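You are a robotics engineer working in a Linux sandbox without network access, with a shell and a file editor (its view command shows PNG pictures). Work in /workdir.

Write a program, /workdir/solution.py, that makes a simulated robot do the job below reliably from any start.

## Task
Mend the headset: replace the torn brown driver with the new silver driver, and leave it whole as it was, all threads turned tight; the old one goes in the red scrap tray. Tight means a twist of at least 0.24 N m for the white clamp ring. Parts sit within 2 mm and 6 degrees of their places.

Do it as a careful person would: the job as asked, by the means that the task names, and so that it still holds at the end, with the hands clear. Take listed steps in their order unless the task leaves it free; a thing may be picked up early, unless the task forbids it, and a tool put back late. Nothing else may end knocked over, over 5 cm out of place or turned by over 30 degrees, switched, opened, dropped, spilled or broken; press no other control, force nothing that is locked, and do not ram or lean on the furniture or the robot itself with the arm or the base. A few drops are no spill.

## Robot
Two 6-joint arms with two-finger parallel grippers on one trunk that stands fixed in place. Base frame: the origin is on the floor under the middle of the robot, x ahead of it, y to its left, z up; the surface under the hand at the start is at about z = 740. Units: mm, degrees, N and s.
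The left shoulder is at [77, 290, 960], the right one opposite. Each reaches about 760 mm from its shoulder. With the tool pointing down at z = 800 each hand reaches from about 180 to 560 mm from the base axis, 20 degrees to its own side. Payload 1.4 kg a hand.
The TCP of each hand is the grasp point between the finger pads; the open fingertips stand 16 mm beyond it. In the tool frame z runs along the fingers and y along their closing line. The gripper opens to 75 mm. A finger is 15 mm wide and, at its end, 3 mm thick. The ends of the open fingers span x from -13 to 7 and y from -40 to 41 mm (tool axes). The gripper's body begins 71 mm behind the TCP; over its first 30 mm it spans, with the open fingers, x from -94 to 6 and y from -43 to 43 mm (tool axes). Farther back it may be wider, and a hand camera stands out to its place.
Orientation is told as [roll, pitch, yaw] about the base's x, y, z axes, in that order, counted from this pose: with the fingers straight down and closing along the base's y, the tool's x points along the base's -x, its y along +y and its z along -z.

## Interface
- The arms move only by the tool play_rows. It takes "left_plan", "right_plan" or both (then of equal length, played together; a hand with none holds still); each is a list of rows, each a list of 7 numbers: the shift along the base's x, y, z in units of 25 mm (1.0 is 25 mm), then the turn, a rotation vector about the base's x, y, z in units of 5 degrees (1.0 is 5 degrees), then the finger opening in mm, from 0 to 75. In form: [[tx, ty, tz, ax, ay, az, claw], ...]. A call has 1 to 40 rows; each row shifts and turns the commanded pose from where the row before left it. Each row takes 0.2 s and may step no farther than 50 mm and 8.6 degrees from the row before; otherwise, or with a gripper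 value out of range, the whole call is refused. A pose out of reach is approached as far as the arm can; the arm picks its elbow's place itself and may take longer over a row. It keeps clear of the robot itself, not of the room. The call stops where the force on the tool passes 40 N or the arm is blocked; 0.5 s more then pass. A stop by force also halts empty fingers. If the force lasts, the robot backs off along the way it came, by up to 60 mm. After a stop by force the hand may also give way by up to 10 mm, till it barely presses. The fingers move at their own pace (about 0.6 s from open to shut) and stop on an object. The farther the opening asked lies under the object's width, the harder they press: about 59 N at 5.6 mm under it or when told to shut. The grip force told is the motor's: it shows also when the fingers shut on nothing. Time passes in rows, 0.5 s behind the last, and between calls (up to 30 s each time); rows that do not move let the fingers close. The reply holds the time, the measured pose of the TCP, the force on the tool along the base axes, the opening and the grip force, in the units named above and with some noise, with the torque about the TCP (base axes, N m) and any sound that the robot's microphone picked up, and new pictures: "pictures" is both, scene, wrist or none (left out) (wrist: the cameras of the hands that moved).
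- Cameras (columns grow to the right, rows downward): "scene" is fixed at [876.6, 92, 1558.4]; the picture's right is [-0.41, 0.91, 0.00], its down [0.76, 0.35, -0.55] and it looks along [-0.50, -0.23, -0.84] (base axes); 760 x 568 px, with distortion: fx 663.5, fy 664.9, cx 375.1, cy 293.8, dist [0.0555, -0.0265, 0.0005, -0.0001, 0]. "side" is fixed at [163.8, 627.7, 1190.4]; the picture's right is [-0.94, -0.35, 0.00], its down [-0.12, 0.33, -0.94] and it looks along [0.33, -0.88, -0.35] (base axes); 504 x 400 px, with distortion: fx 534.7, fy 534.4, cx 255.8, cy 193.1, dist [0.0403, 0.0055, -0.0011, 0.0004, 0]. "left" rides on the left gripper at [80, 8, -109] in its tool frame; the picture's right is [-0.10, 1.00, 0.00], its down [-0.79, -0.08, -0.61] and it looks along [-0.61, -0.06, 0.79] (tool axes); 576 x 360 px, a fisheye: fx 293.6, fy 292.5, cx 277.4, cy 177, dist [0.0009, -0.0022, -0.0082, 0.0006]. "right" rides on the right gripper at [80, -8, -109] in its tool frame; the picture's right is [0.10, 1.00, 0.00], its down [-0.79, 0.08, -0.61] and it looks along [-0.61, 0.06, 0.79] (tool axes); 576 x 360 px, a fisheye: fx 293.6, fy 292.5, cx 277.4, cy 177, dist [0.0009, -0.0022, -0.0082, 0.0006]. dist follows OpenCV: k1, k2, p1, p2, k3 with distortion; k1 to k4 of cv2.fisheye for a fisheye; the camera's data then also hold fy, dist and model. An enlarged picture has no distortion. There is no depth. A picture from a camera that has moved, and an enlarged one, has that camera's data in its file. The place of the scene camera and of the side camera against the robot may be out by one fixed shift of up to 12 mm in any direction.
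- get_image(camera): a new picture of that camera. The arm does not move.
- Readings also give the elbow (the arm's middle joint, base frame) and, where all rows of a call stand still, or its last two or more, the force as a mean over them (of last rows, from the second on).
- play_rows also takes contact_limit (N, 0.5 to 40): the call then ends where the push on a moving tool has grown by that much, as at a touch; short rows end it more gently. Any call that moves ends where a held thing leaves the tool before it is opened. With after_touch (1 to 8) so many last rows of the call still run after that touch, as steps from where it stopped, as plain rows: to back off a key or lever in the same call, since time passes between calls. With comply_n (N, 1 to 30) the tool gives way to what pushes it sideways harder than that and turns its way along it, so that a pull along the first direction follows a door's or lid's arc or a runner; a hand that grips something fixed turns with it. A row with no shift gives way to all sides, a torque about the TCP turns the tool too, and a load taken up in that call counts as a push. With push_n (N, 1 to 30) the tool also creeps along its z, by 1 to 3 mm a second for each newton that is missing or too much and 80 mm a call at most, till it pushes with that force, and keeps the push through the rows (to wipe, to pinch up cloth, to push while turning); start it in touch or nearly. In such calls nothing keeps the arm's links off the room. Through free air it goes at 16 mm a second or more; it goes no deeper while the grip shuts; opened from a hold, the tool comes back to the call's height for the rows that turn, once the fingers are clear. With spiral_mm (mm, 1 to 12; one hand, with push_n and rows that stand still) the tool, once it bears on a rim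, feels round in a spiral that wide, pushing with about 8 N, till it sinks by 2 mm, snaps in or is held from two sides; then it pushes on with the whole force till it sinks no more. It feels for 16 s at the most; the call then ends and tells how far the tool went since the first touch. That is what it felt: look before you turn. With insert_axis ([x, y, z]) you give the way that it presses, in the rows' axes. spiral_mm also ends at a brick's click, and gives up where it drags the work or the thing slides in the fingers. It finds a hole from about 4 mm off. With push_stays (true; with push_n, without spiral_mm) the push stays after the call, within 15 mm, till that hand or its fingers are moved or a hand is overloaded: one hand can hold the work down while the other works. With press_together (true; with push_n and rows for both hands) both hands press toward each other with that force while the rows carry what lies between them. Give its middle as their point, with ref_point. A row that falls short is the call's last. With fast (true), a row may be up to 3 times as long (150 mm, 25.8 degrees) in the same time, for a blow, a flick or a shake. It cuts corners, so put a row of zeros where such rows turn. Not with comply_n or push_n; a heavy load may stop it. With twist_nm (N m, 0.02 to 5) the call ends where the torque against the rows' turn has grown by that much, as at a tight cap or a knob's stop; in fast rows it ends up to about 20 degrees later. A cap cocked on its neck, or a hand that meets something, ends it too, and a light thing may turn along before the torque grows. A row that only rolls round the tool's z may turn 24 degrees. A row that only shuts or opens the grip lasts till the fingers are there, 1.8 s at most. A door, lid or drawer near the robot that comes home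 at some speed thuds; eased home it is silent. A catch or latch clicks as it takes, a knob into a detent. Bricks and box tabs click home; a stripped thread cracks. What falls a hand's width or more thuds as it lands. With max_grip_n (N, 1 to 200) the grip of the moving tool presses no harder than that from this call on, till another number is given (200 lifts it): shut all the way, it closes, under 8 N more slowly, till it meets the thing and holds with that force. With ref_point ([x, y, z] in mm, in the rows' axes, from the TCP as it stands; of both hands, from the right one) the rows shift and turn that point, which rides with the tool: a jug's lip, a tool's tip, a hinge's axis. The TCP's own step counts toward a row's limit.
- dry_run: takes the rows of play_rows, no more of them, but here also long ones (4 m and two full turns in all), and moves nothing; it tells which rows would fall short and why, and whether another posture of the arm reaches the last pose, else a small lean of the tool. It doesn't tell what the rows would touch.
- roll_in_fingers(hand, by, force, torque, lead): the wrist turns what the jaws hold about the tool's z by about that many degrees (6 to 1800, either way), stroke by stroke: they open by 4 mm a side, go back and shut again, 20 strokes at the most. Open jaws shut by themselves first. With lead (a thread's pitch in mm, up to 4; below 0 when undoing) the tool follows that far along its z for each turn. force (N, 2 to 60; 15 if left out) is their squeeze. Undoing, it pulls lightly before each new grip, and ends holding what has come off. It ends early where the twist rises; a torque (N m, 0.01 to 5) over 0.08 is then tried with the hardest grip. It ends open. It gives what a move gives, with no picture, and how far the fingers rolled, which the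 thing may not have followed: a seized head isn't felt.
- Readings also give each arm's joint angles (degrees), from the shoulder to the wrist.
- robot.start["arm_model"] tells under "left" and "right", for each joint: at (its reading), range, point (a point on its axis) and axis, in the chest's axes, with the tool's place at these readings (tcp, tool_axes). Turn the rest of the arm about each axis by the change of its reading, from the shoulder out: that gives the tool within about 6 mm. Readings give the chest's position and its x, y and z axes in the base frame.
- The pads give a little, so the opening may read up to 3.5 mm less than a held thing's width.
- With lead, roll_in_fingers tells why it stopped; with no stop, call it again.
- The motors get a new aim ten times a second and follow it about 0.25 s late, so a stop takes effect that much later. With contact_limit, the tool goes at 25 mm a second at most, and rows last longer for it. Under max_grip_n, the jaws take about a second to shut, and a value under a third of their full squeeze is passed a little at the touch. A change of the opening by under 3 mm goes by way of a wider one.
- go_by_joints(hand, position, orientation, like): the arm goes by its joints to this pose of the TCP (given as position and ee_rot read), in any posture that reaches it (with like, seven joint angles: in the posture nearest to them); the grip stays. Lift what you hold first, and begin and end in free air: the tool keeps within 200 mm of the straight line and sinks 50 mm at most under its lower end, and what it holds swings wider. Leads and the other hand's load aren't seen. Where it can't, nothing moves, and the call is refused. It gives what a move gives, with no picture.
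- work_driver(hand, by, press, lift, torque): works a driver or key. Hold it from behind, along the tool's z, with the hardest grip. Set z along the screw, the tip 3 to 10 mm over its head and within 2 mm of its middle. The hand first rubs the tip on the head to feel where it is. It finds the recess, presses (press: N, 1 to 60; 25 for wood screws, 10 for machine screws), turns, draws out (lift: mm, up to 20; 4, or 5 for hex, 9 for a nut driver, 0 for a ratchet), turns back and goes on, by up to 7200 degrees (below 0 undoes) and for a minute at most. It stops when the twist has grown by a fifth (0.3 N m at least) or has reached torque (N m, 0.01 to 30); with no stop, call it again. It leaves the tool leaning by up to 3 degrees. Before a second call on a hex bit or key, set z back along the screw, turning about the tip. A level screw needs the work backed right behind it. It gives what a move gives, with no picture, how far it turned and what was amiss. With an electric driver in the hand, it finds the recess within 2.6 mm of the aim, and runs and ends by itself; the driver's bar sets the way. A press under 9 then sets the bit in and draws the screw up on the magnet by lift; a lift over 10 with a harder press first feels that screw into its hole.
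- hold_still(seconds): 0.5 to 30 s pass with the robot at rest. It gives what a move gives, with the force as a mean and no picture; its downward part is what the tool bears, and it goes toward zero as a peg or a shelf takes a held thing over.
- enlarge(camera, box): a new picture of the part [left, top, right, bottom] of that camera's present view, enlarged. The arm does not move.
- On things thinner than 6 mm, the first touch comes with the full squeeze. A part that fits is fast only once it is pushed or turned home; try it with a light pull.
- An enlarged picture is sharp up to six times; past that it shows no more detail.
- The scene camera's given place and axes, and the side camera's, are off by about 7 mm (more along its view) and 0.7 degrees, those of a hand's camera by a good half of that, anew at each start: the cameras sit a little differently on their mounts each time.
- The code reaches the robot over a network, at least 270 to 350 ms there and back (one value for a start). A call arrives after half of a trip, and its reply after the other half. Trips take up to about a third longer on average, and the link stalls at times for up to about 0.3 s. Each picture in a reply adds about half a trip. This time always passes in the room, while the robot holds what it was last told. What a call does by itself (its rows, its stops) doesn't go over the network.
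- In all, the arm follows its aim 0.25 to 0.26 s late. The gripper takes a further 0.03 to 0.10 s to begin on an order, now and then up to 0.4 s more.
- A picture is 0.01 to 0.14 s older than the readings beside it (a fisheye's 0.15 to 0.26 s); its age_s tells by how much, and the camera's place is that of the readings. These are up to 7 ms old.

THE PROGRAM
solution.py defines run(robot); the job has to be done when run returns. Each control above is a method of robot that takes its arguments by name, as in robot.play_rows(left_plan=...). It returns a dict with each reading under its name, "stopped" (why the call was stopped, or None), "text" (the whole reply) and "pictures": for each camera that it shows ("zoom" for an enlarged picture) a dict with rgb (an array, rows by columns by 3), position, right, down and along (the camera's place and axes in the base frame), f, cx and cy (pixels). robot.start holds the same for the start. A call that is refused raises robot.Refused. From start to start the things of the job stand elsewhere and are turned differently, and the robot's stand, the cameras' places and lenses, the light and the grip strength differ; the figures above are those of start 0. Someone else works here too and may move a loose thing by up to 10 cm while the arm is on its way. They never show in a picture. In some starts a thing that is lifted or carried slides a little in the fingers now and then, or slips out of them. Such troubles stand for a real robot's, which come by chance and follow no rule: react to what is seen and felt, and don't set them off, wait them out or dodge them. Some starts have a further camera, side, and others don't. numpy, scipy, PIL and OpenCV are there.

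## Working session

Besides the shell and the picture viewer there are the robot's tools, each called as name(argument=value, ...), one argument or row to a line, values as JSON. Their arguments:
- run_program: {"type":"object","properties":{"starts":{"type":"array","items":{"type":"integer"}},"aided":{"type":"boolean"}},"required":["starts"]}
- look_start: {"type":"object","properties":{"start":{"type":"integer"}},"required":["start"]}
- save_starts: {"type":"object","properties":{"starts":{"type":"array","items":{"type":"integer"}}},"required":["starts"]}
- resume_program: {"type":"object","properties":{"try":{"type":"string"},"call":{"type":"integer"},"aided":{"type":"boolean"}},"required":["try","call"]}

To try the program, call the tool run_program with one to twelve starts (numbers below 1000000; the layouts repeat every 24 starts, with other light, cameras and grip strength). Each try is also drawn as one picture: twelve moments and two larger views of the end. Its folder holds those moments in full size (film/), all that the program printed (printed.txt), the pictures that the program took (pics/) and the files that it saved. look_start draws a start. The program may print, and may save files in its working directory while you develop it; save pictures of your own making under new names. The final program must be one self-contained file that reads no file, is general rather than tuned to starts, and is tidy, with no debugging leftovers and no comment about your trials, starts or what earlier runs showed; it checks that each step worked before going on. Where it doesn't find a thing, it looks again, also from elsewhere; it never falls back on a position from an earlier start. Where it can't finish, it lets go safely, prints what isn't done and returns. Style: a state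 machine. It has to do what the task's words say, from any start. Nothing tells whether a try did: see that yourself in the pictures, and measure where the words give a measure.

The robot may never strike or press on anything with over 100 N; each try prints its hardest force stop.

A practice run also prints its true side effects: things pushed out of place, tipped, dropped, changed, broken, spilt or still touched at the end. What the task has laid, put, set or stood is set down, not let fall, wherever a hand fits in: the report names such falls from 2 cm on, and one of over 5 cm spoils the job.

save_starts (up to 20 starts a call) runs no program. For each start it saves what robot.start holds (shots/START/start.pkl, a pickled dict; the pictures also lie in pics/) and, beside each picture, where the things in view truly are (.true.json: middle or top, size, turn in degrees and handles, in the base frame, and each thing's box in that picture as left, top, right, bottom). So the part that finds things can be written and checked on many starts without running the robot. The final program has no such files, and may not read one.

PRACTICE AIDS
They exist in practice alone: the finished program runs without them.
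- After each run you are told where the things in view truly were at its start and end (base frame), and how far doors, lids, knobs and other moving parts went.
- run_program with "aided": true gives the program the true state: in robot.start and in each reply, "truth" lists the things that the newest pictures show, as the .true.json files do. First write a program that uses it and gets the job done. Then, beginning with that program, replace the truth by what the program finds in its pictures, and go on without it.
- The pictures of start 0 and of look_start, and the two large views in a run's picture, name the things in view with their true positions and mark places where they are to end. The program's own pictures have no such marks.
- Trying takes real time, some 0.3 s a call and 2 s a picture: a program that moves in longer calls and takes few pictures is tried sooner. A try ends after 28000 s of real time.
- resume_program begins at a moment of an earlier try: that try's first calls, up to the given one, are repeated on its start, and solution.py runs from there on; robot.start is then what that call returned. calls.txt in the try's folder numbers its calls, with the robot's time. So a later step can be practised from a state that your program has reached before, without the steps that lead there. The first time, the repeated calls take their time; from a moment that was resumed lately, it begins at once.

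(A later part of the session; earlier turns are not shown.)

View /workdir/dev/m.png

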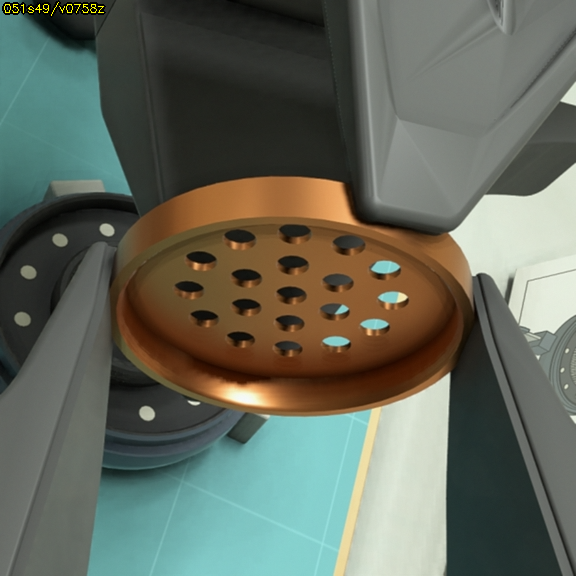

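```bash
cd /workdir/dev; sed -n 340,355p src/a_base.py; sed -n 1,75p src/b_hand.py; cat src/c_parts.py
```

```text
        ridge = (middle - (left + right) / 2) * (middle > np.maximum(left, right) + 0.005) * (sample(mat, across) > 0.9)
        peak = ridge.argmax(1)
        found = (peak > 0) & (peak < len(offsets) - 1)
        points, normals = points[found], normals[found]
        seen = pixels[found] + offsets[peak[found], None] * normals

        def residuals(change, scale):
            misses = ((view.nudged(change).project(points) - seen) * normals).sum(1)
            return np.r_[robust(misses / scale), change / POSE_DOUBT]

        for scale in (window / 4, max(0.35, window / 14)):
            fit = least_squares(residuals, change, args=(scale,), x_scale=POSE_DOUBT, max_nfev=25)
            change = fit.x
        agreeing = int((np.abs(fit.fun[:-6]) < 1).sum())
    return view.nudged(change), agreeing


# ---------------------------------------------------------------- the hands

TIP = np.array([1.5, 0.0, 14.5])
WRIST_TO_TIP = 235.0
FULL_OPENING = 75.0
LEAST_TILT = 12
REST_HEIGHT = 215
ELBOW_ROOM = 215

# Corners of one finger in tool axes, with y counted from its gripping face.
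FINGER_CORNERS = np.array([[6.99, 0, 14.68], [-4.14, 0, 14.46], [7.04, 2.83, 14.0], [7.24, 7.5, -12.94],
                           [7.59, 16.02, -34.02], [-28.53, 0, -14.37], [8, 24, -54], [-62, 0, -54]])
FINGER_EDGES = [(4, 3), (3, 2), (0, 1), (1, 5)]


def finger(side, opening):
    return (FINGER_CORNERS + [0, opening / 2, 0]) * [1, side, 1]


def fit_fingers(views, opening, change, windows):
    """How the camera must be nudged, in tool axes, for the fingers' edges to match these views."""
    points, directions, sides = [], [], []
    for side in (-1, 1):
        corners = finger(side, opening)
        for a, b in FINGER_EDGES:
            length = np.linalg.norm(corners[b] - corners[a])
            for share in np.linspace(0.1, 0.9, int(length)):
                points.append(corners[a] + share * (corners[b] - corners[a]))
                directions.append((corners[b] - corners[a]) / length)
                sides.append([side])
    points, directions = np.array(points), np.array(directions)
    greys = [cv2.GaussianBlur(view.rgb.astype(np.float32).mean(2), (0, 0), 0.6) for view in views]
    doubt = np.array([0.17, 0.17, 0.17, 5, 5, 5])
    for window in windows:
        edges = []
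        for view, grey in zip(views, greys):
            scale = view.focal[0] / 300
            pixels, _, normals = line_normals(view.nudged(change), points, directions)
            normals = normals * sides
            offsets = np.arange(-window * scale, window * scale + 0.01, 0.25)
            across = pixels[:, None] + offsets[:, None] * normals[:, None]
            peak = (sample(grey, across + 0.75 * normals[:, None]) - sample(grey, across - 0.75 * normals[:, None])).argmax(1)
            seen = pixels + offsets[peak, None] * normals
            inside, outside = sample(grey, seen - 3 * normals), sample(grey, seen + 3 * normals)
            found = (peak > 0) & (peak < len(offsets) - 1) & (inside > 0) & (outside > 1.8 * inside)
            edges.append((view, points[found], seen[found], normals[found] / scale ** 0.5))

        def residuals(change):
            misses = [((view.nudged(change).project(p) - seen) * normals).sum(1) for view, p, seen, normals in edges]
            return np.r_[robust(np.concatenate(misses) / (0.15 * window)), change / doubt]

        change = least_squares(residuals, change, x_scale=[0.5, 0.5, 0.5, 1, 1, 1]).x
    return change


class Hand:
    """One arm, steered by the middle of its finger ends (the tip) in the mat's frame."""

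    def __init__(self, robot, name, heard):
        self.robot, self.name, self.heard = robot, name, heard
        self.side = 1 if name == "left" else -1
        self.over_mat = True
        self.kinematics = Kinematics(robot.start, name)
        self.read(robot.start)
        self.aim_tcp, self.aim_tool = self.tcp, self.tool
        self.claw = FULL_OPENING
        self.grip = None
        self.reach_known = {}
        self.keep_off = None
        self.view = View(robot.start["pictures"][name])
        self.mat_colour = self.view.mat_colour
        self.mount_axes = self.tool.T @ self.view.axes
        self.mount_place = self.tool.T @ (self.view.position - self.tcp)


# ---------------------------------------------------------------- the parts

def warm(view):
    return np.minimum(view.warmth, 1.0)


def bright(view):
    return view.light


def dark(view):
    return -view.light


def white(view):
    return view.light - 1.5 * np.abs(view.warmth - 0.5)


@dataclass(frozen=True)
class Edge:
    """Where one of some colour measures drops as one leaves a round part.

    The edge is the silhouette of some circles (radius, height under the top), or of the hole they
    enclose, between two angles counted from the side that faces the camera.
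    """
    measures: tuple
    circles: tuple
    arc: tuple = (0, 180)
    hole: bool = False

    def drop(self, view, inside, outside):
        images = [view.measured(measure) for measure in self.measures]
        return np.max([sample(image, inside) - sample(image, outside) for image in images], axis=0)


@dataclass(frozen=True)
class Looks:
    """A part's edges and the colour of a circle on its top; fine edges or holes, if any, serve from close by."""
    edges: tuple
    face_radius: float
    face_warmth: tuple
    face_light: tuple
    fine_edges: tuple = ()
    holes_depth: float = None


@dataclass(frozen=True, eq=False)
class Part:
    name: str
    radius: float
    height: float
    seat: float      # height of its top when it sits in the cup
    entry: float     # from this far above its seat on, it may meet the cup
    width: float     # what the fingers read when they hold it
    opening: float   # finger opening to go round it
    depth: float     # how far under its top the tip goes
    force: float
    looks: Looks
    aside: float = 0.0   # the grip's distance from its axis
    upright: "Part" = None   # for a part that lies upside down, the same part the right way up

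    @property
    def kind(self):
        return self.upright or self

    def upturned(self, depth, **looks):
        return replace(self, name=f"upturned {self.name}", depth=depth, looks=replace(self.looks, **looks), upright=self)

    def rise(self, top):
        """How far it is above the ground with its top at this place; 0 within what the camera can tell."""
        rise = top[2] - ground(top) - self.height
        return rise if abs(rise) > min(5, 0.4 * self.height) else 0


def rounding(radius, side):
    """Circles that make up the rounded top of the pad."""
    return tuple((radius + side * 9.5 * np.sin(a), 9.5 * (np.cos(a) - 1)) for a in np.radians(range(0, 91, 10)))


PAD = Part("ear pad", radius=47.3, height=31.5, seat=57.7, entry=10, width=18.3, opening=36, depth=11, force=25, aside=38,
           looks=Looks((Edge((warm, dark), rounding(37.75, 1), (85, 180)),
                        Edge((bright,), ((46.75, -21.2),), (0, 50)),
                        Edge((warm, dark), rounding(38.3, -1), (0, 60), hole=True)),
                       37.5, (0.15, 0.8), (-1.2, 0.7)))
RING = Part("clamp ring", radius=27, height=15, seat=42.0, entry=11, width=52.6, opening=66, depth=8, force=30,
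            looks=Looks((Edge((white,), ((26.9, -0.4), (27.1, -15.2))),
                         Edge((white,), ((17.5, -0.2), (17.6, -1.8)), hole=True)),
                        22.0, (0.25, 0.75), (-0.7, 1.3)))
GRILLE = Part("grille", radius=22.5, height=5.9, seat=39.9, entry=7.5, width=43.6, opening=58, depth=3.6, force=15,
              looks=Looks((Edge((warm,), ((22.05, 0.2),), (90, 180)), Edge((bright,), ((22.27, -0.75),), (0, 80))),
                          19.0, (0.8, 1.9), (-1.0, 1.3), holes_depth=0))
OLD_DRIVER = Part("torn driver", radius=20, height=16, seat=38.7, entry=6, width=38.8, opening=54, depth=3.6, force=12,
                  looks=Looks((Edge((warm,), ((18.35, 0.3),), (0, 90)), Edge((warm,), ((18.6, -0.35),), (90, 180))),
                              16.0, (0.6, 1.6), (-2.6, 0.45)))
NEW_DRIVER = Part("new driver", radius=20, height=16, seat=38.7, entry=6, width=38.8, opening=54, depth=3.8, force=12,
                  looks=Looks((Edge((bright,), ((17.95, 0.4),), (0, 90)), Edge((bright,), ((18.15, -0.35),), (90, 180)),
                               Edge((dark,), ((19.5, 0.3), (19.7, -8.1)))),
                              12.5, (0.15, 0.8), (-0.7, 1.3),
                              (Edge((bright,), ((18.27, -0.35),), (90, 180)), Edge((dark,), ((8.95, -1.3),), (0, 70)),
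                               Edge((bright,), ((8.95, -1.3),), (115, 180)))))
DRIVERS = (OLD_DRIVER, NEW_DRIVER)

UPTURNED = [RING.upturned(8, face_radius=25.4, edges=(RING.looks.edges[0],
                                                      Edge((white,), ((24.0, 0), (17.5, -13.2), (17.6, -15)), hole=True))),
            GRILLE.upturned(3.6, holes_depth=4.6),
            *(driver.upturned(12, face_radius=6.5, face_warmth=(0.15, 0.8), face_light=(-0.7, 1.3), fine_edges=(),
                              edges=(Edge((bright, warm), ((10, -0.3),), (70, 180)),
                                     Edge((warm, dark), ((19.7, -8), (19.7, -16)))))
              for driver in DRIVERS)]

# How a part that has fallen may lie: its axis, how far it is raised by what is under it, and how far off.
STRAY_AXES = [UP] + [rotation(lean * way)[:, 2] for lean, step in ((16, 6), (32, 4)) for way in CIRCLE[::step]]
STRAY_RISES = np.array([2, 18, 34])
STRAY_RANGE = 130

# From afar the whole headset is told by the copper that shows in the middle of its pad.
HEADSET_LOOKS = replace(PAD.looks, edges=(Edge((warm,), ((16.5, GRILLE.seat - PAD.seat),)),))


@dataclass
class Sighting:
    """A part as seen: the middle of its top, its axis, and the line of sight to it.

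    The distance along the line of sight is the least certain, so what is known of the part's place
    is used to fix it.
    """
    part: Part
    top: np.ndarray
    axis: np.ndarray
    ray: np.ndarray
    quality: float

    def __post_init__(self):
        self.ray = self.ray / np.linalg.norm(self.ray)

    def at_height(self, z):
        return self.top + self.ray * (z - self.top[2]) / self.ray[2]

    @property
    def lean(self):
        return float(np.degrees(np.arccos(min(1.0, self.axis[2]))))

    @property
    def lies_flat(self):
        return self.lean < 4.5 and self.part.rise(self.top) == 0


def edge_points(edge, view, top, axes=np.eye(3)):
    """Points on an edge, in the part's axes, and the directions that lead off the part in the view."""
    camera = axes.T @ (view.position - top)
    angles = np.arange(edge.arc[0] + 2.5, edge.arc[1], 5)
    angles = np.radians(heading(camera) + np.r_[angles, -angles])
    outward = np.c_[np.cos(angles), np.sin(angles), 0 * angles]
    points = np.array([radius * outward + z * UP for radius, z in edge.circles])
    across = np.cross(np.cross(UP, outward), camera - points.mean(0))
    across *= (-1 if edge.hole else 1) / np.linalg.norm(across, axis=1, keepdims=True)
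    return points[(points * across).sum(2).argmax(0), np.arange(len(angles))], across


def face_matches(view, looks, top, axes=np.eye(3)):
    pixels = view.project(top + looks.face_radius * CIRCLE @ axes.T)
    pixels = pixels[sample(view.clear, pixels) > 0.9]
    warmth, light = sample(view.warmth, pixels), sample(view.light, pixels)
    fitting = ((looks.face_warmth[0] < warmth) & (warmth < looks.face_warmth[1])
               & (looks.face_light[0] < light) & (light < looks.face_light[1]))
    return len(pixels) >= 12 and fitting.mean() > 0.65


def scan(view, edges, middle, reach, step):
    """The place within reach of middle, at its height, where these edges stand out best."""
    offsets = np.arange(-reach, reach + 0.01, step)
    tops = (middle + plane_points(offsets, offsets, 0)).reshape(-1, 1, 3)
    votes = []
    for edge in edges:
        points, across = (rows[::2] for rows in edge_points(edge, view, middle))
        inside, outside = [view.project(tops + points + side * 0.7 * step * across) for side in (-1, 1)]
        shown = sample(view.clear, inside) * sample(view.clear, outside)
        votes.append(np.clip(edge.drop(view, inside, outside) / 0.35, -0.5, 1) * shown)
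    score = np.hstack(votes).mean(1)
    return score.max(), tops[score.argmax(), 0]


def likenesses(view, looks, middle, reach, step, axes):
    """For each of these axes, the best place near middle that has the right colour: (score, top, axis)."""
    for axis in axes:
        level = view.levelled(axis, middle)
        score, top = scan(level, looks.edges, middle, reach, step)
        if score > 0.25 and face_matches(level, looks, top):
            yield score, middle + leaning(axis) @ (top - middle), axis


def fit_part(view, part, guess, reach=9.0, axis=UP):
    """The part, with its top within reach of the guess and its axis near this one; or None."""
    level, turn = view.levelled(axis, guess), leaning(axis)
    seen = (fit_edges if part.looks.holes_depth is None else fit_holes)(level, part, guess, reach)
    return seen and replace(seen, top=guess + turn @ (seen.top - guess), axis=turn @ seen.axis, ray=turn @ seen.ray)


def fit_stray(view, part, guess, reach=18.0):
    """The part near the line of sight to the guess, at any lean and on whatever it lies; or None."""
    middles = [view.on_plane(view.project(guess), z) for z in guess[2] + np.array([-16, 0, 16])]
    trials = [trial for middle in middles for trial in likenesses(view, part.looks, middle, reach, 2, STRAY_AXES)]
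    sightings = [fit_part(view, part, top, 3, axis) for _, top, axis in sorted(trials, key=lambda trial: -trial[0])[:10]]
    return likeliest(seen for seen in sightings if seen and 0 <= part.rise(seen.top) < 55)


def likeliest(sightings):
    """The best of these sightings, if any; of equal ones, the more level and the lower."""
    return max(filter(None, sightings), key=lambda seen: seen.quality - (seen.lean + 5 * seen.top[2]) / 1000, default=None)


def sides(part):
    return [part, *(upturned for upturned in UPTURNED if upturned.upright is part)]


def fit_edges(view, part, guess, reach):
    """A nearly level part from its edges, or None."""
    fine_edges = part.looks.fine_edges if np.linalg.norm(guess - view.position) < 200 else ()
    top = scan(view, part.looks.edges + fine_edges, guess, reach, 1.5)[1]
    doubt = np.array([20, 20, 4, 8, 8])
    blur = max(0.3, 1.2 / view.pixels_per_mm(top))

    def pose(change):
        return top + change[:3], rotation([change[3], change[4], 0])

    change, quality = np.zeros(5), 0.0
    for window in (3.0, 2.0, 1.0, 1.0):
        place, axes = pose(change)
        window += blur
        offsets = np.linspace(-window, window, 41)
        rows, shown = [], 0
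        for edge in fine_edges or part.looks.edges:
            points, across = edge_points(edge, view, place, axes)
            pixels, steps, _ = line_normals(view, place + points @ axes.T, across @ axes.T)
            line = pixels[:, None] + offsets[:, None] * steps[:, None]
            drop = edge.drop(view, line - blur * steps[:, None], line + blur * steps[:, None])
            weights = np.maximum(drop - 0.8 * drop.max(1, keepdims=True), 0) + 1e-9
            weights *= np.abs(offsets - offsets[drop.argmax(1), None]) < 1.5 * blur
            seen = pixels + (weights @ offsets / weights.sum(1))[:, None] * steps
            clear = sample(view.clear, line).min(1) > 0.9
            shown += clear.sum()
            rows.append(np.c_[points, seen, steps / (steps ** 2).sum(1, keepdims=True)][clear & (drop.max(1) > 0.1)])
        rows = np.vstack(rows)
        if len(rows) < 20:
            return None

        def residuals(change):
            place, axes = pose(change)
            misses = ((view.project(place + rows[:, :3] @ axes.T) - rows[:, 3:5]) * rows[:, 5:]).sum(1)
            return np.r_[robust(misses / (0.25 * window)), change / doubt]

        fit = least_squares(residuals, change, max_nfev=25)
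        change, quality = fit.x, (np.abs(fit.fun[:-5]) < 1).sum() / shown
    place, axes = pose(change)
    if quality < 0.55 or not face_matches(view, part.looks, place, axes):
        return None
    return Sighting(part, place, axes[:, 2], place - view.position, quality)


def round_marks(view, mask, z, radii, roundness):
    """Middles of the mask's round patches, taken to lie at height z, with a radius in this range."""
    marks = []
    for outline in cv2.findContours(mask.astype(np.uint8), cv2.RETR_LIST, cv2.CHAIN_APPROX_NONE)[0]:
        rim = view.on_plane(outline[:, 0], z)
        middle = (rim.max(0) + rim.min(0)) / 2
        spokes = np.linalg.norm(rim - middle, axis=1)
        outer = len(rim) >= 12 and cv2.contourArea(outline, oriented=True) < 0
        if outer and radii[0] < spokes.mean() < radii[1] and spokes.std() < roundness * spokes.mean():
            marks.append(middle)
    return np.reshape(marks, (-1, 3))


GRILLE_HOLES = np.vstack([np.zeros(3), 6.43 * CIRCLE[::6], 12.66 * CIRCLE[::3]])


def fit_holes(view, part, guess, reach):
    """The nearly level grille from the pattern of its holes, or None."""
    guess = guess - part.looks.holes_depth * UP
    face = cv2.medianBlur(view.rgb, int(10 * view.pixels_per_mm(guess)) | 1)
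    contrast = np.abs(np.log((cv2.GaussianBlur(view.rgb, (0, 0), 1) + 8.0) / (face + 8.0))).max(2)
    holes = []
    for least in (0.2, 0.4, 0.7):
        marks = round_marks(view, contrast > least, guess[2], (1.1, 3.0), 0.2)
        holes += [mark for mark in marks if all(apart(mark, hole) > 2.5 for hole in holes)]
    holes = np.array(holes)
    middles = [hole for hole in holes if apart(hole, guess) < reach + 5]
    if len(holes) < 10 or not middles:
        return None

    def misses(pose):
        points = pose[:3] + GRILLE_HOLES @ (rotation([*pose[3:5], 0]) @ rotation(pose[5] * UP)).T
        gaps = view.on_plane(view.project(points), guess[2])[:, None, :2] - holes[:, :2]
        return gaps[np.arange(len(points)), np.linalg.norm(gaps, axis=2).argmin(1)].ravel()

    poses = sorted(([*middle, 0, 0, turn] for middle in middles for turn in range(0, 60, 6)),
                   key=lambda pose: np.abs(misses(np.array(pose))).sum())
    fit = min((least_squares(misses, pose, loss="cauchy", f_scale=0.3) for pose in poses[:4]), key=lambda fit: fit.cost)
    quality = np.mean(np.hypot(fit.fun[::2], fit.fun[1::2]) < 0.4)
    if quality < 0.5:
        return None
    axis = rotation([*fit.x[3:5], 0])[:, 2]
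    return Sighting(part, fit.x[:3] + part.looks.holes_depth * axis, axis, fit.x[:3] - view.position, quality)


def search(view, looks, heights, fallen=None):
    """Places on the mat, then round it, where a part's top may be at about these heights; best first.

    Near the place where it has fallen, if it has, it may lean.
    """
    found = []
    tiles = [plane_points(np.arange(-175, 176, 50), np.arange(-425, 426, 50), z).reshape(-1, 3) for z in heights]
    for middle in np.vstack(tiles):
        pixels = view.project(middle + plane_points(*[np.arange(-30, 31, 6)] * 2, 0))
        if sample((view.clear > 0) & ~view.mat, pixels).mean() > 0.04:
            axes = STRAY_AXES if fallen is not None and apart(middle, fallen) < STRAY_RANGE else [UP]
            found += likenesses(view, looks, middle, 25, 2.5, axes)
    places = []
    for _, top, _ in sorted(found, key=lambda entry: (-ground(entry[1]), -entry[0])):
        if not any(in_line(view, top, other) for other in places):
            places.append(top)
    return places


def in_line(view, a, b):
    """Whether two points show at nearly the same place in a view."""
    return np.linalg.norm(view.project(a) - view.project(b)) < 15 * view.pixels_per_mm(a)


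DOT_CIRCLE, DOT_HEIGHT, DOT_COUNT = 32.0, 25.6, 12


def fit_cup(view, guess):
    """The cup's axis from the white dots on its baffle, with z = how far it is lifted; or None."""
    grey = cv2.GaussianBlur(view.rgb.astype(np.float32).mean(2), (0, 0), 1)
    size = int(7 * view.pixels_per_mm(at(guess, DOT_HEIGHT))) | 1
    around = cv2.morphologyEx(grey, cv2.MORPH_OPEN, cv2.getStructuringElement(cv2.MORPH_ELLIPSE, (size, size)))
    peak = cv2.dilate(grey, np.ones((size // 2, size // 2)))
    marks = round_marks(view, (grey > 1.5 * around + 8) & (grey > (peak + around) / 2), DOT_HEIGHT, (1.6, 2.9), 0.12)
    middles = (guess + plane_points(*[np.arange(-15, 15.1, 0.5)] * 2, 0)).reshape(-1, 3)[:, :2]
    misses = np.abs(np.linalg.norm(marks[:, :2] - middles[:, None], axis=2) - DOT_CIRCLE)
    best = np.minimum(misses, 1.5).sum(1).argmin()
    middle, dots = middles[best], marks[misses[best] < 1.5]
    if len(dots) < 4:
        return None
    angles = np.arctan2(dots[:, 1] - middle[1], dots[:, 0] - middle[0])
    pitch = 2 * np.pi / DOT_COUNT
    phase = np.angle(np.exp(1j * DOT_COUNT * angles).sum()) / DOT_COUNT
    angles = np.round((angles - phase) / pitch) * pitch

    def residuals(x):
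        ring = DOT_CIRCLE * np.c_[np.cos(angles + x[3]), np.sin(angles + x[3]), 0 * angles]
        return (view.on_plane(view.project(x[:3] + DOT_HEIGHT * UP + ring), DOT_HEIGHT) - dots)[:, :2].ravel()

    fit = least_squares(residuals, [*middle, 0, phase], loss="soft_l1", f_scale=0.2, x_scale=[1, 1, 1, 0.03])
    return fit.x[:3] if np.median(np.abs(fit.fun)) < 0.4 else None


TRAY_HALF, TRAY_HEIGHT, TRAY_FLOOR = np.array([55.0, 42.5]), 22.0, 4.0


def red(view):
    logs = np.log(cv2.GaussianBlur(view.rgb.astype(np.float32), (0, 0), 1) + 4)
    return (view.warmth > 0.75) & (logs[..., 0] - 2 * logs[..., 1] + logs[..., 2] > 0.25)


@dataclass
class Tray:
    middle: np.ndarray
    axes: np.ndarray

    def is_filled(self, view):
        """Whether as much as a driver's top, which is not red, shows between the tray's walls."""
        inside = plane_points(*[np.arange(-half, half + 1) for half in TRAY_HALF - 5], TRAY_HEIGHT - 2)
        pixels = view.project(self.middle + inside @ self.axes.T)
        return sample(~red(view) & (view.clear > 0), pixels).sum() > 0.65 * np.pi * OLD_DRIVER.radius ** 2


def find_tray(view):
    """The red tray, or None.  Its footprint is red both at its foot and at its rim."""
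    votes = np.where(red(view), 1.0, -1.0) * view.clear

    def evidence(points):
        return np.min([sample(votes, view.project(points + z * UP)) for z in (1, TRAY_HEIGHT - 1)], axis=0)

    middle = np.zeros(3)
    for reach, cell in ((520, 8), (110, 2.5)):
        score, axes, middle = best_rectangle(evidence, TRAY_HALF - 2, middle, reach, cell)
    return Tray(at(middle, ground(middle)), axes) if score > 0.3 else None
```

```bash
cd /workdir/dev; sed -n 1,480p src/d_job.py
```

```text
# ---------------------------------------------------------------- room on the mat

class Room:
    """A map of the free space over the mat: what the bare mat was seen through."""

    CELL = 4
    POINTS = plane_points(np.arange(-156, 157, CELL), np.arange(-396, 397, CELL), 0)
    LAYERS = POINTS + np.arange(0, 25, CELL)[:, None, None, None] * UP

    def __init__(self):
        self.free = np.zeros(self.LAYERS.shape[:3], bool)

    def near(self, place, radius):
        return np.linalg.norm(self.POINTS[..., :2] - place[:2], axis=-1) < radius

    def add(self, view):
        self.free |= sample(view.bare, view.project(self.LAYERS)) > 0.9

    def renew(self, views):
        """Believe these views, wherever they reach, over what was seen before."""
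        for view in views:
            self.free &= sample(cv2.erode(view.clear, np.ones((5, 5))), view.project(self.LAYERS)) < 0.9
        for view in views:
            self.add(view)

    def revise(self, view, place, radius):
        """Take whatever this view shows round a place, other than the mat in any shade, as an obstacle."""
        covered = sample((view.clear > 0) & (view.warmth > 0.22), view.project(self.POINTS)) > 0.9
        self.free[0] &= ~(self.near(place, radius) & covered)

    def mark(self, place, radius, free):
        self.free[:, self.near(place, radius)] = free

    def clearances(self):
        blocked = (~self.free.all(0)).astype(np.uint8)
        blocked &= cv2.boxFilter(blocked, -1, (3, 3), normalize=False) > 1
        return self.CELL * cv2.distanceTransform(np.pad(1 - blocked, 1), cv2.DIST_L2, 5)[1:-1, 1:-1]

    def clearance(self, place):
        return float(sample(self.clearances(), self.cells(place[None]))[0])

    def cells(self, points):
        return (points[..., 1::-1] + MAT_HALF[::-1]) / self.CELL

    def crowding(self, points):
        """The share of these points that lies on something other than the mat or the table."""
        return float(sample(~self.free.all(0), self.cells(points)).mean())

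    def spot(self, least, wanted, cost, allowed):
        """The allowed place that costs least, counting in what it lacks of the wanted room."""
        places, clearances = self.POINTS[::2, ::2].reshape(-1, 3), self.clearances()[::2, ::2].ravel()
        costs = [cost(place) - 4 * min(room, wanted + 15) + 60 * max(wanted - room, 0) if room >= least else np.inf
                 for place, room in zip(places, clearances)]
        for index in np.argsort(costs)[:np.isfinite(costs).sum()]:
            if allowed(places[index]):
                return places[index]
        raise Setback("there is no free spot within reach")


# ---------------------------------------------------------------- picking and placing

TRAVEL_HEIGHT = 68
STRAY_HEIGHT = 105
HEADSET_HEIGHT = 34
THREAD_RISE = 3.5
THREAD_TURN = 765
RING_HOLE = 17.5
PRY_OPENING = 42
MOST_SEATING_TILT = 20
TIGHT_TWIST = 0.5
TAKING_TILT = 22


@dataclass
class Grip:
    """A part in the fingers: its top from the tip in tool axes, as it is and as the camera puts it."""
    part: Part
    tilt: float
    offset: np.ndarray
    seen_offset: np.ndarray
    lean: float

    @property
    def droop(self):
        """How much lower the part hangs because it leans."""
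        return self.part.radius * np.sin(np.radians(max(self.lean - 2, 0)))


def first(results):
    """The first of these results that is not None; the later ones are not worked out."""
    return next((result for result in results if result is not None), None)


class Bench:
    """The two hands, what is known of the things on the mat, and the skills to move them."""

    def __init__(self, robot):
        self.robot = robot
        self.heard = []
        self.hands = [Hand(robot, name, self.heard) for name in ("left", "right")]
        self.located = False
        self.worker, self.helper = self.hands
        self.room = Room()
        self.cup = self.nest = self.tray = None
        self.tilt = LEAST_TILT
        self.on_cup = {PAD, RING, GRILLE, OLD_DRIVER}
        self.places = {}   # the tops of the parts that lie loose
        self.lost = {}     # parts that have gone missing, and near which place
        self.tried = []    # the headings of the grips that have failed since the last good one

    # -- looking

    def locate_hands(self):
        """Find the mat, and each hand's true pose over it."""
        axes, origin = find_mat([View(self.robot.get_image(camera=name)["pictures"][name])
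                                 for name in ("scene", "left", "right")])
        for hand in self.hands:
            hand.set_mat(axes, origin)
            hand.calibrate()
            if not hand.localise(hand.view, doubt=80):
                raise Setback(f"the {hand.name} hand does not see the mat's grid")
            self.room.add(hand.view)
        self.square_up()
        self.located = True

    def square_up(self):
        """Take the mat's pose in the base frame from where both hands have found themselves."""
        left, right = self.hands
        axes = rotation([0, 0, heading(left.read_tip - right.read_tip) - heading(left.tip - right.tip)])
        origin = np.mean([hand.read_tip - axes @ hand.tip for hand in self.hands], axis=0)
        for hand in self.hands:
            pose = hand.pose()
            hand.set_mat(axes, origin)
            hand.correct(*pose)
        for hand in self.hands:
            hand.keep_off = self.other(hand).rest_pose()[0]

    @staticmethod
    def rest(hand):
        tip, axes = hand.rest_pose()
        if np.linalg.norm(tip - hand.tip) > 25:
            hand.rise_to(TRAVEL_HEIGHT)
            hand.claw = hand.claw if hand.grip else FULL_OPENING
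            hand.move(tip, axes, pace=25)

    def other(self, hand):
        return self.hands[hand is self.hands[0]]

    def survey(self):
        """Map the bare mat anew from both hands' rest poses."""
        for hand in self.hands:
            self.rest(hand)
        self.room.renew([hand.view for hand in self.hands if hand.look()])

    def overviews(self, hint):
        """Look from one place after another, nearest to the hint first; yields the hand that looks."""
        for hand in sorted(self.hands, key=lambda hand: apart(hand.pivot, hint)):
            self.rest(hand)
            if hand.look():
                yield hand
        targets = plane_points([-60, 90], [-300, -150, 0, 150, 300], 0).reshape(-1, 3)
        for target in sorted(targets, key=lambda target: apart(target, hint)):
            hand = min(self.hands, key=lambda hand: apart(hand.pivot, target))
            yaw = hand.outward(target)
            tip = at(hand.pivot + np.clip(apart(hand.pivot, target) - 90, 220, 400) * rotation([0, 0, yaw])[:, 0], 140)
            if hand.reaches(tip, yaw, LEAST_TILT, headroom=0):
                self.rest(self.other(hand))
                hand.rise_to(TRAVEL_HEIGHT)
                with suppress(Setback):
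                    hand.move(tip, attitude(yaw, LEAST_TILT))
                if hand.look():
                    yield hand

    def candidates(self, hand, part, heights, looks=None):
        """Where the hand's last view may show a part, other than where other parts are known to lie."""
        others = [top for other, top in self.places.items() if other is not part]
        return [place for place in search(hand.view, looks or part.looks, heights, self.lost.get(part.kind))
                if not any(in_line(hand.view, place, other) for other in others)]

    def spy(self, hand, part, z, looks=None):
        """The part's top, if the hand's last view shows it level anywhere at about this height."""
        for place in self.candidates(hand, part, [z], looks)[:3]:
            seen = fit_part(hand.zoom(place, part.radius + 25), part, place)
            if seen and abs(seen.top[2] - z) < 20 and seen.lean < 8:
                return seen.at_height(z)
        return None

    def spy_stray(self, hand, part):
        """Where the hand's last view seems to show a lost part, however it lies; the nearer places first."""
        sightings = []
        for side in sides(part):
            places = self.candidates(hand, side, side.height + STRAY_RISES)
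            near = [place for place in places if apart(place, self.lost[part]) < STRAY_RANGE]
            for place in map(np.array, dict.fromkeys(map(tuple, near[:3] + places[:2]))):
                sightings.append(fit_stray(hand.zoom(place, side.radius + 30), side, place))
        sightings = [seen for seen in sightings if seen and seen.quality > 0.65]
        return sorted(sightings, key=lambda seen: apart(seen.top, self.lost[part]) / 500 - seen.quality)

    def find(self, part):
        """Where a loose part lies: where it was last seen, or else by a search."""
        if part not in self.places:
            top = first(self.spy(hand, part, part.height) for hand in self.overviews(self.helper.pivot))
            if top is None:
                self.lose(part, np.zeros(3), "is not to be seen")
            self.places[part] = top
        return self.places[part]

    def lose(self, part, place, how):
        """Note that a part has gone missing near a place, and break off the step."""
        self.on_cup.discard(part)
        self.places.pop(part, None)
        self.lost[part] = place
        raise Setback(f"the {part.name} {how}")

    def find_tray(self):
        self.tray = first(find_tray(hand.view) for hand in self.overviews(self.helper.pivot))
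        if self.tray is None:
            raise Setback("the scrap tray is not to be seen")

    def nearest_hand(self, place):
        """The hand that works at a place with the least tilt, and that tilt."""
        hand = min(self.hands, key=lambda hand: (hand.least_tilt(place), apart(hand.pivot, place)))
        if np.isinf(hand.least_tilt(place)):
            raise Setback("no hand reaches there")
        return hand, hand.least_tilt(place)

    def tray_is_filled(self):
        """Look into the tray from right over it."""
        for _ in range(2):
            hand, tilt = self.nearest_hand(self.tray.middle + TRAY_HEIGHT * UP)
            self.rest(self.other(hand))
            hand.claw = FULL_OPENING
            hand.hover(at(self.tray.middle, 72), attitude(hand.outward(self.tray.middle), tilt), TRAVEL_HEIGHT)
            tray = find_tray(hand.view)
            if tray and apart(tray.middle, self.tray.middle) < 25:
                return tray.is_filled(hand.view)
            self.find_tray()
        return False

    def see_cup(self, hand):
        """Zoom in on the cup and take its axis anew if its dots show; gives the view and its lift."""
        view = hand.zoom(at(self.cup, 38), 52)
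        cup = fit_cup(view, self.cup)
        if cup is None:
            return view, None
        self.cup = at(cup, 0)
        return view, cup[2]

    def see_on_cup(self, hand, part):
        view = hand.zoom(at(self.cup, 48), 62) if part is PAD else self.see_cup(hand)[0]
        return fit_part(view, part, at(self.cup, part.seat + 1))

    @staticmethod
    def see_held(hand, grip):
        """Follow a part that has slid or tipped in the fingers."""
        top = hand.tip + hand.axes @ grip.offset
        view = hand.zoom(top - 4 * UP, grip.part.radius + 12)
        seen = fit_part(view, grip.part, top) or fit_stray(view, grip.part, top, 10)
        if seen is None:
            raise Setback(f"the {grip.part.name} is not seen in the fingers")
        grip.lean = seen.lean
        slide = seen.top - hand.tip - hand.axes @ grip.seen_offset
        if np.linalg.norm(np.cross(slide, seen.ray)) > 0.5 or np.linalg.norm(slide) > 3:
            grip.offset = grip.offset + hand.axes.T @ slide
            grip.seen_offset = grip.seen_offset + hand.axes.T @ slide

    # -- gripping

    @staticmethod
    def grip_point(part, top, axes, depth):
        """Where the tip goes; a little past the axis, as a leaning finger is lowest at its near corner."""
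        ahead = np.cross(axes[:, 1], UP)
        return top + part.aside * axes[:, 1] + 1.5 * ahead - depth * UP

    def close_on(self, hand, part, see, axes, tilt, depth, tolerance=2.5, fit=fit_part):
        """From a hover, go down round the part that see() finds and shut on it."""
        goal = self.grip_point(part, see(), axes, depth)
        hand.align(goal, axes)
        hand.descend(goal, above=depth + 9)
        hand.look()
        top = see()
        goal = self.grip_point(part, top, axes, depth)
        hand.descend(goal, above=depth + 3.5)
        if not hand.centre(goal, tolerance):
            raise Setback(f"the fingers do not come over the {part.name}")
        hand.descend(goal, stall=3)
        if hand.tip[2] > top[2] - 0.5 * part.depth or apart(hand.tip, goal) > 3.5:
            raise Setback(f"the fingers do not get round the {part.name}")
        hand.settle()
        hand.shut(part.force)
        hand.look()
        seen = fit(hand.zoom(top - 4 * UP, part.radius + 12), part, top, 9)
        if seen is None:
            raise Setback(f"the {part.name} has moved in the fingers")
        if abs(hand.opening - part.width) > 2.5 + 0.1 * seen.lean:
            raise Setback(f"the fingers read {hand.opening:.1f} mm on the {part.name}")
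        self.tried.clear()
        offsets = [hand.axes.T @ (point - hand.tip) for point in (seen.at_height(top[2]), seen.top)]
        return Grip(part, tilt, *offsets, seen.lean)

    def free_yaw(self, hand, part, top, tilt, axis=UP):
        """The heading, within reach, at which the fingers close level on a part and have room round it."""
        self.room.mark(top, part.radius + 4, True)
        half = part.opening / 2
        prints = np.vstack([plane_points(range(-10, 23, 4), part.aside + side * (half + np.arange(0, 10, 3)), 0)
                            for side in (-1, 1)])
        outward = hand.outward(top)

        def cost(turn):
            axes = rotation([0, 0, outward + turn])
            return (200 * self.room.crowding(top + prints @ axes.T) + 1500 * abs(axes[:, 1] @ axis) + abs(turn) / 3
                    + 60 * sum(abs(wrap(outward + turn - yaw)) < 25 for yaw in self.tried))

        turns = sorted(range(-90, 91, 10), key=cost)
        self.tried.append(outward + next((turn for turn in turns if hand.reaches(top, outward + turn, tilt, 40)), 0))
        return self.tried[-1]

    def pick_up(self, hand, part, tilt, depth):
        """Take a loose part from where it lies flat."""
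        top = self.find(part)

        def see():
            guess = self.places[part]
            seen = fit_part(hand.zoom(guess - 4 * UP, part.radius + 18), part, guess, reach=12)
            if seen is None or not seen.lies_flat:
                self.lose(part, guess, "no longer lies where it did")
            self.places[part] = seen.at_height(part.height + ground(seen.top))
            return self.places[part]

        self.rest(self.other(hand))
        hand.claw = part.opening
        yaw = hand.outward(top)
        hand.hover(self.grip_point(part, top, attitude(yaw, tilt), -30), attitude(yaw, tilt), TRAVEL_HEIGHT)
        top = see()
        self.room.add(hand.view)
        best = self.free_yaw(hand, part, top, tilt)
        axes = attitude(best, tilt)
        if abs(best - yaw) > 5:
            hand.hover(self.grip_point(part, top, axes, -30), axes, 0)
        hand.grip = self.close_on(hand, part, see, axes, tilt, depth)
        del self.places[part]

    def retrieve(self, part):
        """Search for a lost part from one place after another, and go up to whatever looks like it."""
        for watcher in self.overviews(self.lost[part]):
            for glimpse in self.spy_stray(watcher, part)[:2]:
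                seen = None
                with suppress(Setback):
                    hand, tilt = self.nearest_hand(glimpse.top)
                    self.rest(self.other(hand))
                    self.hover_over(hand, glimpse, hand.outward(glimpse.top), tilt)
                    view = hand.zoom(glimpse.top - 4 * UP, part.radius + 22)
                    seen = likeliest(fit_stray(view, side, glimpse.top) for side in sides(part))
                if seen and seen.quality > 0.65:
                    return self.set_right(hand, seen, tilt)
        raise Setback(f"the {part.name} is not to be seen")

    def hover_over(self, hand, seen, yaw, tilt):
        hand.claw, axes = seen.part.opening, attitude(yaw, tilt)
        hand.hover(self.grip_point(seen.part, seen.top, axes, -40), axes, TRAVEL_HEIGHT)
        return axes

    @staticmethod
    def follow(hand, seen):
        """A function that sees this part, which may lean, anew each time and gives its top."""
        def see():
            nonlocal seen
            part = seen.part
            seen = fit_stray(hand.zoom(seen.top - 4 * UP, part.radius + 22), part, seen.top)
            if seen is None:
                raise Setback(f"the {part.name} is not where it seemed to be")
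            return seen.top
        return see

    def set_right(self, hand, seen, tilt):
        """Note where a part has been found.  One that leans, lies on something or is upturned is laid out anew."""
        part, top = seen.part, seen.top
        self.lost[part.kind] = top
        if seen.lies_flat and not part.upright:
            self.room.mark(top, part.radius + 3, False)
            self.places[part] = seen.at_height(part.height + ground(top))
        elif apart(top, self.cup) < 6 and top[2] < part.seat + 7 and seen.lean < 8 and not part.upright:
            self.on_cup.add(part)
        else:
            axes = self.hover_over(hand, seen, self.free_yaw(hand, part, top, tilt, seen.axis), tilt)
            depth = min(part.depth + 4 * (part is not PAD), top[2] - ground(top) - 3)
            hand.grip = self.close_on(hand, part, self.follow(hand, seen), axes, tilt, depth, fit=fit_stray)
        del self.lost[part.kind]
        if part.upright:
            hand = self.turn_over(hand)
        if hand.grip:
            self.park(hand)

    def turn_over(self, giver):
        """Pass an upturned part to the other hand, which takes it by its top; gives that hand.

        The hands point at each other high over the mat.  Each is steered in a frame in which it
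        points down at a part that lies a little above the ground.
        """
        taker, part = self.other(giver), giver.grip.part.upright
        middle, top = np.array([490, -30 * giver.side, TABLE_HEIGHT + 225]), (35 + part.height / 2) * UP
        frames = [rotation([0, 0, 10 * giver.side]) @ rotation([-90 * hand.side, 0, 0]) for hand in (giver, taker)]

        def sweep_back():
            for hand in sorted(self.hands, key=lambda hand: hand.grip is not None):
                hand.sweep(*hand.rest_pose())

        for hand in self.hands:
            self.rest(hand)
        with ExitStack() as cleanup:
            cleanup.callback(sweep_back)
            for hand, frame in zip((giver, taker), frames):
                cleanup.enter_context(hand.framed(frame, middle - 35 * frame[:, 2]))
            axes = attitude(0, giver.grip.tilt)
            giver.sweep(top - axes @ giver.grip.offset, axes)
            taker.claw, axes = part.opening + 6, attitude(-65 * giver.side, TAKING_TILT)
            taker.sweep(top + 70 * UP, axes)
            cleanup.callback(lambda: self.let_go(giver if taker.grip else taker, part.opening + 6, top[2] + 50))
            taker.nudge(-30 * UP, pace=11, rest=1)
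            taker.look()
            seen = fit_stray(taker.zoom(top, part.radius + 35), part, top, 30)
            if seen is None:
                raise Setback(f"the {part.name} is not seen in the other hand")
            axes = leaning(seen.axis) @ axes
            taker.grip = self.close_on(taker, part, self.follow(taker, seen), axes, TAKING_TILT, part.depth + 1, fit=fit_stray)
        taker.look()
        self.see_held(taker, taker.grip)
        return taker

    def hover_over_cup(self, part, yaw=0, aside=0.0):
        hand = self.worker
        self.rest(self.helper)
        axes = attitude(hand.outward(self.cup) + yaw, self.tilt)
        clearance = TRAVEL_HEIGHT if apart(hand.tip, self.cup) > 15 else part.seat + 10
        hand.hover(at(self.cup, part.seat + 24) + aside * axes[:, 1], axes, clearance)
        return axes

    @property
    def pad_fast(self):
        """The pad pops when it comes loose and snaps when it goes home; a pull on it tells the same."""
        return next((sound == "snap" for sound in self.heard[::-1] if sound in ("pop", "snap")), True)

    def pry_pad(self):
        """Lever the pad out of its snap, which holds more than the headset weighs.

        One fingertip stands inside the clamp ring and keeps the cup down.  The other finger grips
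        the pad's outside and lifts it as the hand rolls towards the headband.
        """
        hand = self.worker
        hand.claw = PRY_OPENING
        side = np.sign(self.cup @ attitude(hand.outward(self.cup), 0)[:, 1])
        aside = side * (PAD.radius + RING_HOLE) / 2
        axes = self.hover_over_cup(PAD, aside=aside)
        seen = self.see_on_cup(hand, PAD)
        if seen is None:
            elsewhere = self.spy(hand, PAD, PAD.seat, HEADSET_LOOKS)
            if elsewhere is None and self.nest is not None:
                self.lose(PAD, self.cup, "has left the cup")
            self.cup = self.cup if elsewhere is None else at(elsewhere, 0)
            raise Setback("the ear pad is not where the cup was seen")
        self.cup = at(seen.top, 0)
        self.nest = self.cup if self.nest is None else self.nest
        if seen.top[2] > PAD.seat + 3:
            return
        goal = at(self.cup, GRILLE.seat) + aside * axes[:, 1] + 4 * hand.ahead
        hand.align(goal, axes)
        hand.descend(goal, above=PAD.seat + 3 - GRILLE.seat)
        hand.look()
        hand.centre(goal, 2)
        hand.descend(goal, stall=4)
        if hand.tip[2] > RING.seat + 2:
            raise Setback("the fingers do not get round the ear pad")
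        hand.nudge(-12 * UP, pace=4)
        hand.shut(200)
        for _ in range(4):
            was_fast = self.pad_fast
            hand.nudge(np.zeros(3), 5 * side * hand.ahead, rest=1)
            if not was_fast or hand.opening < PAD.width + 4:
                break
```

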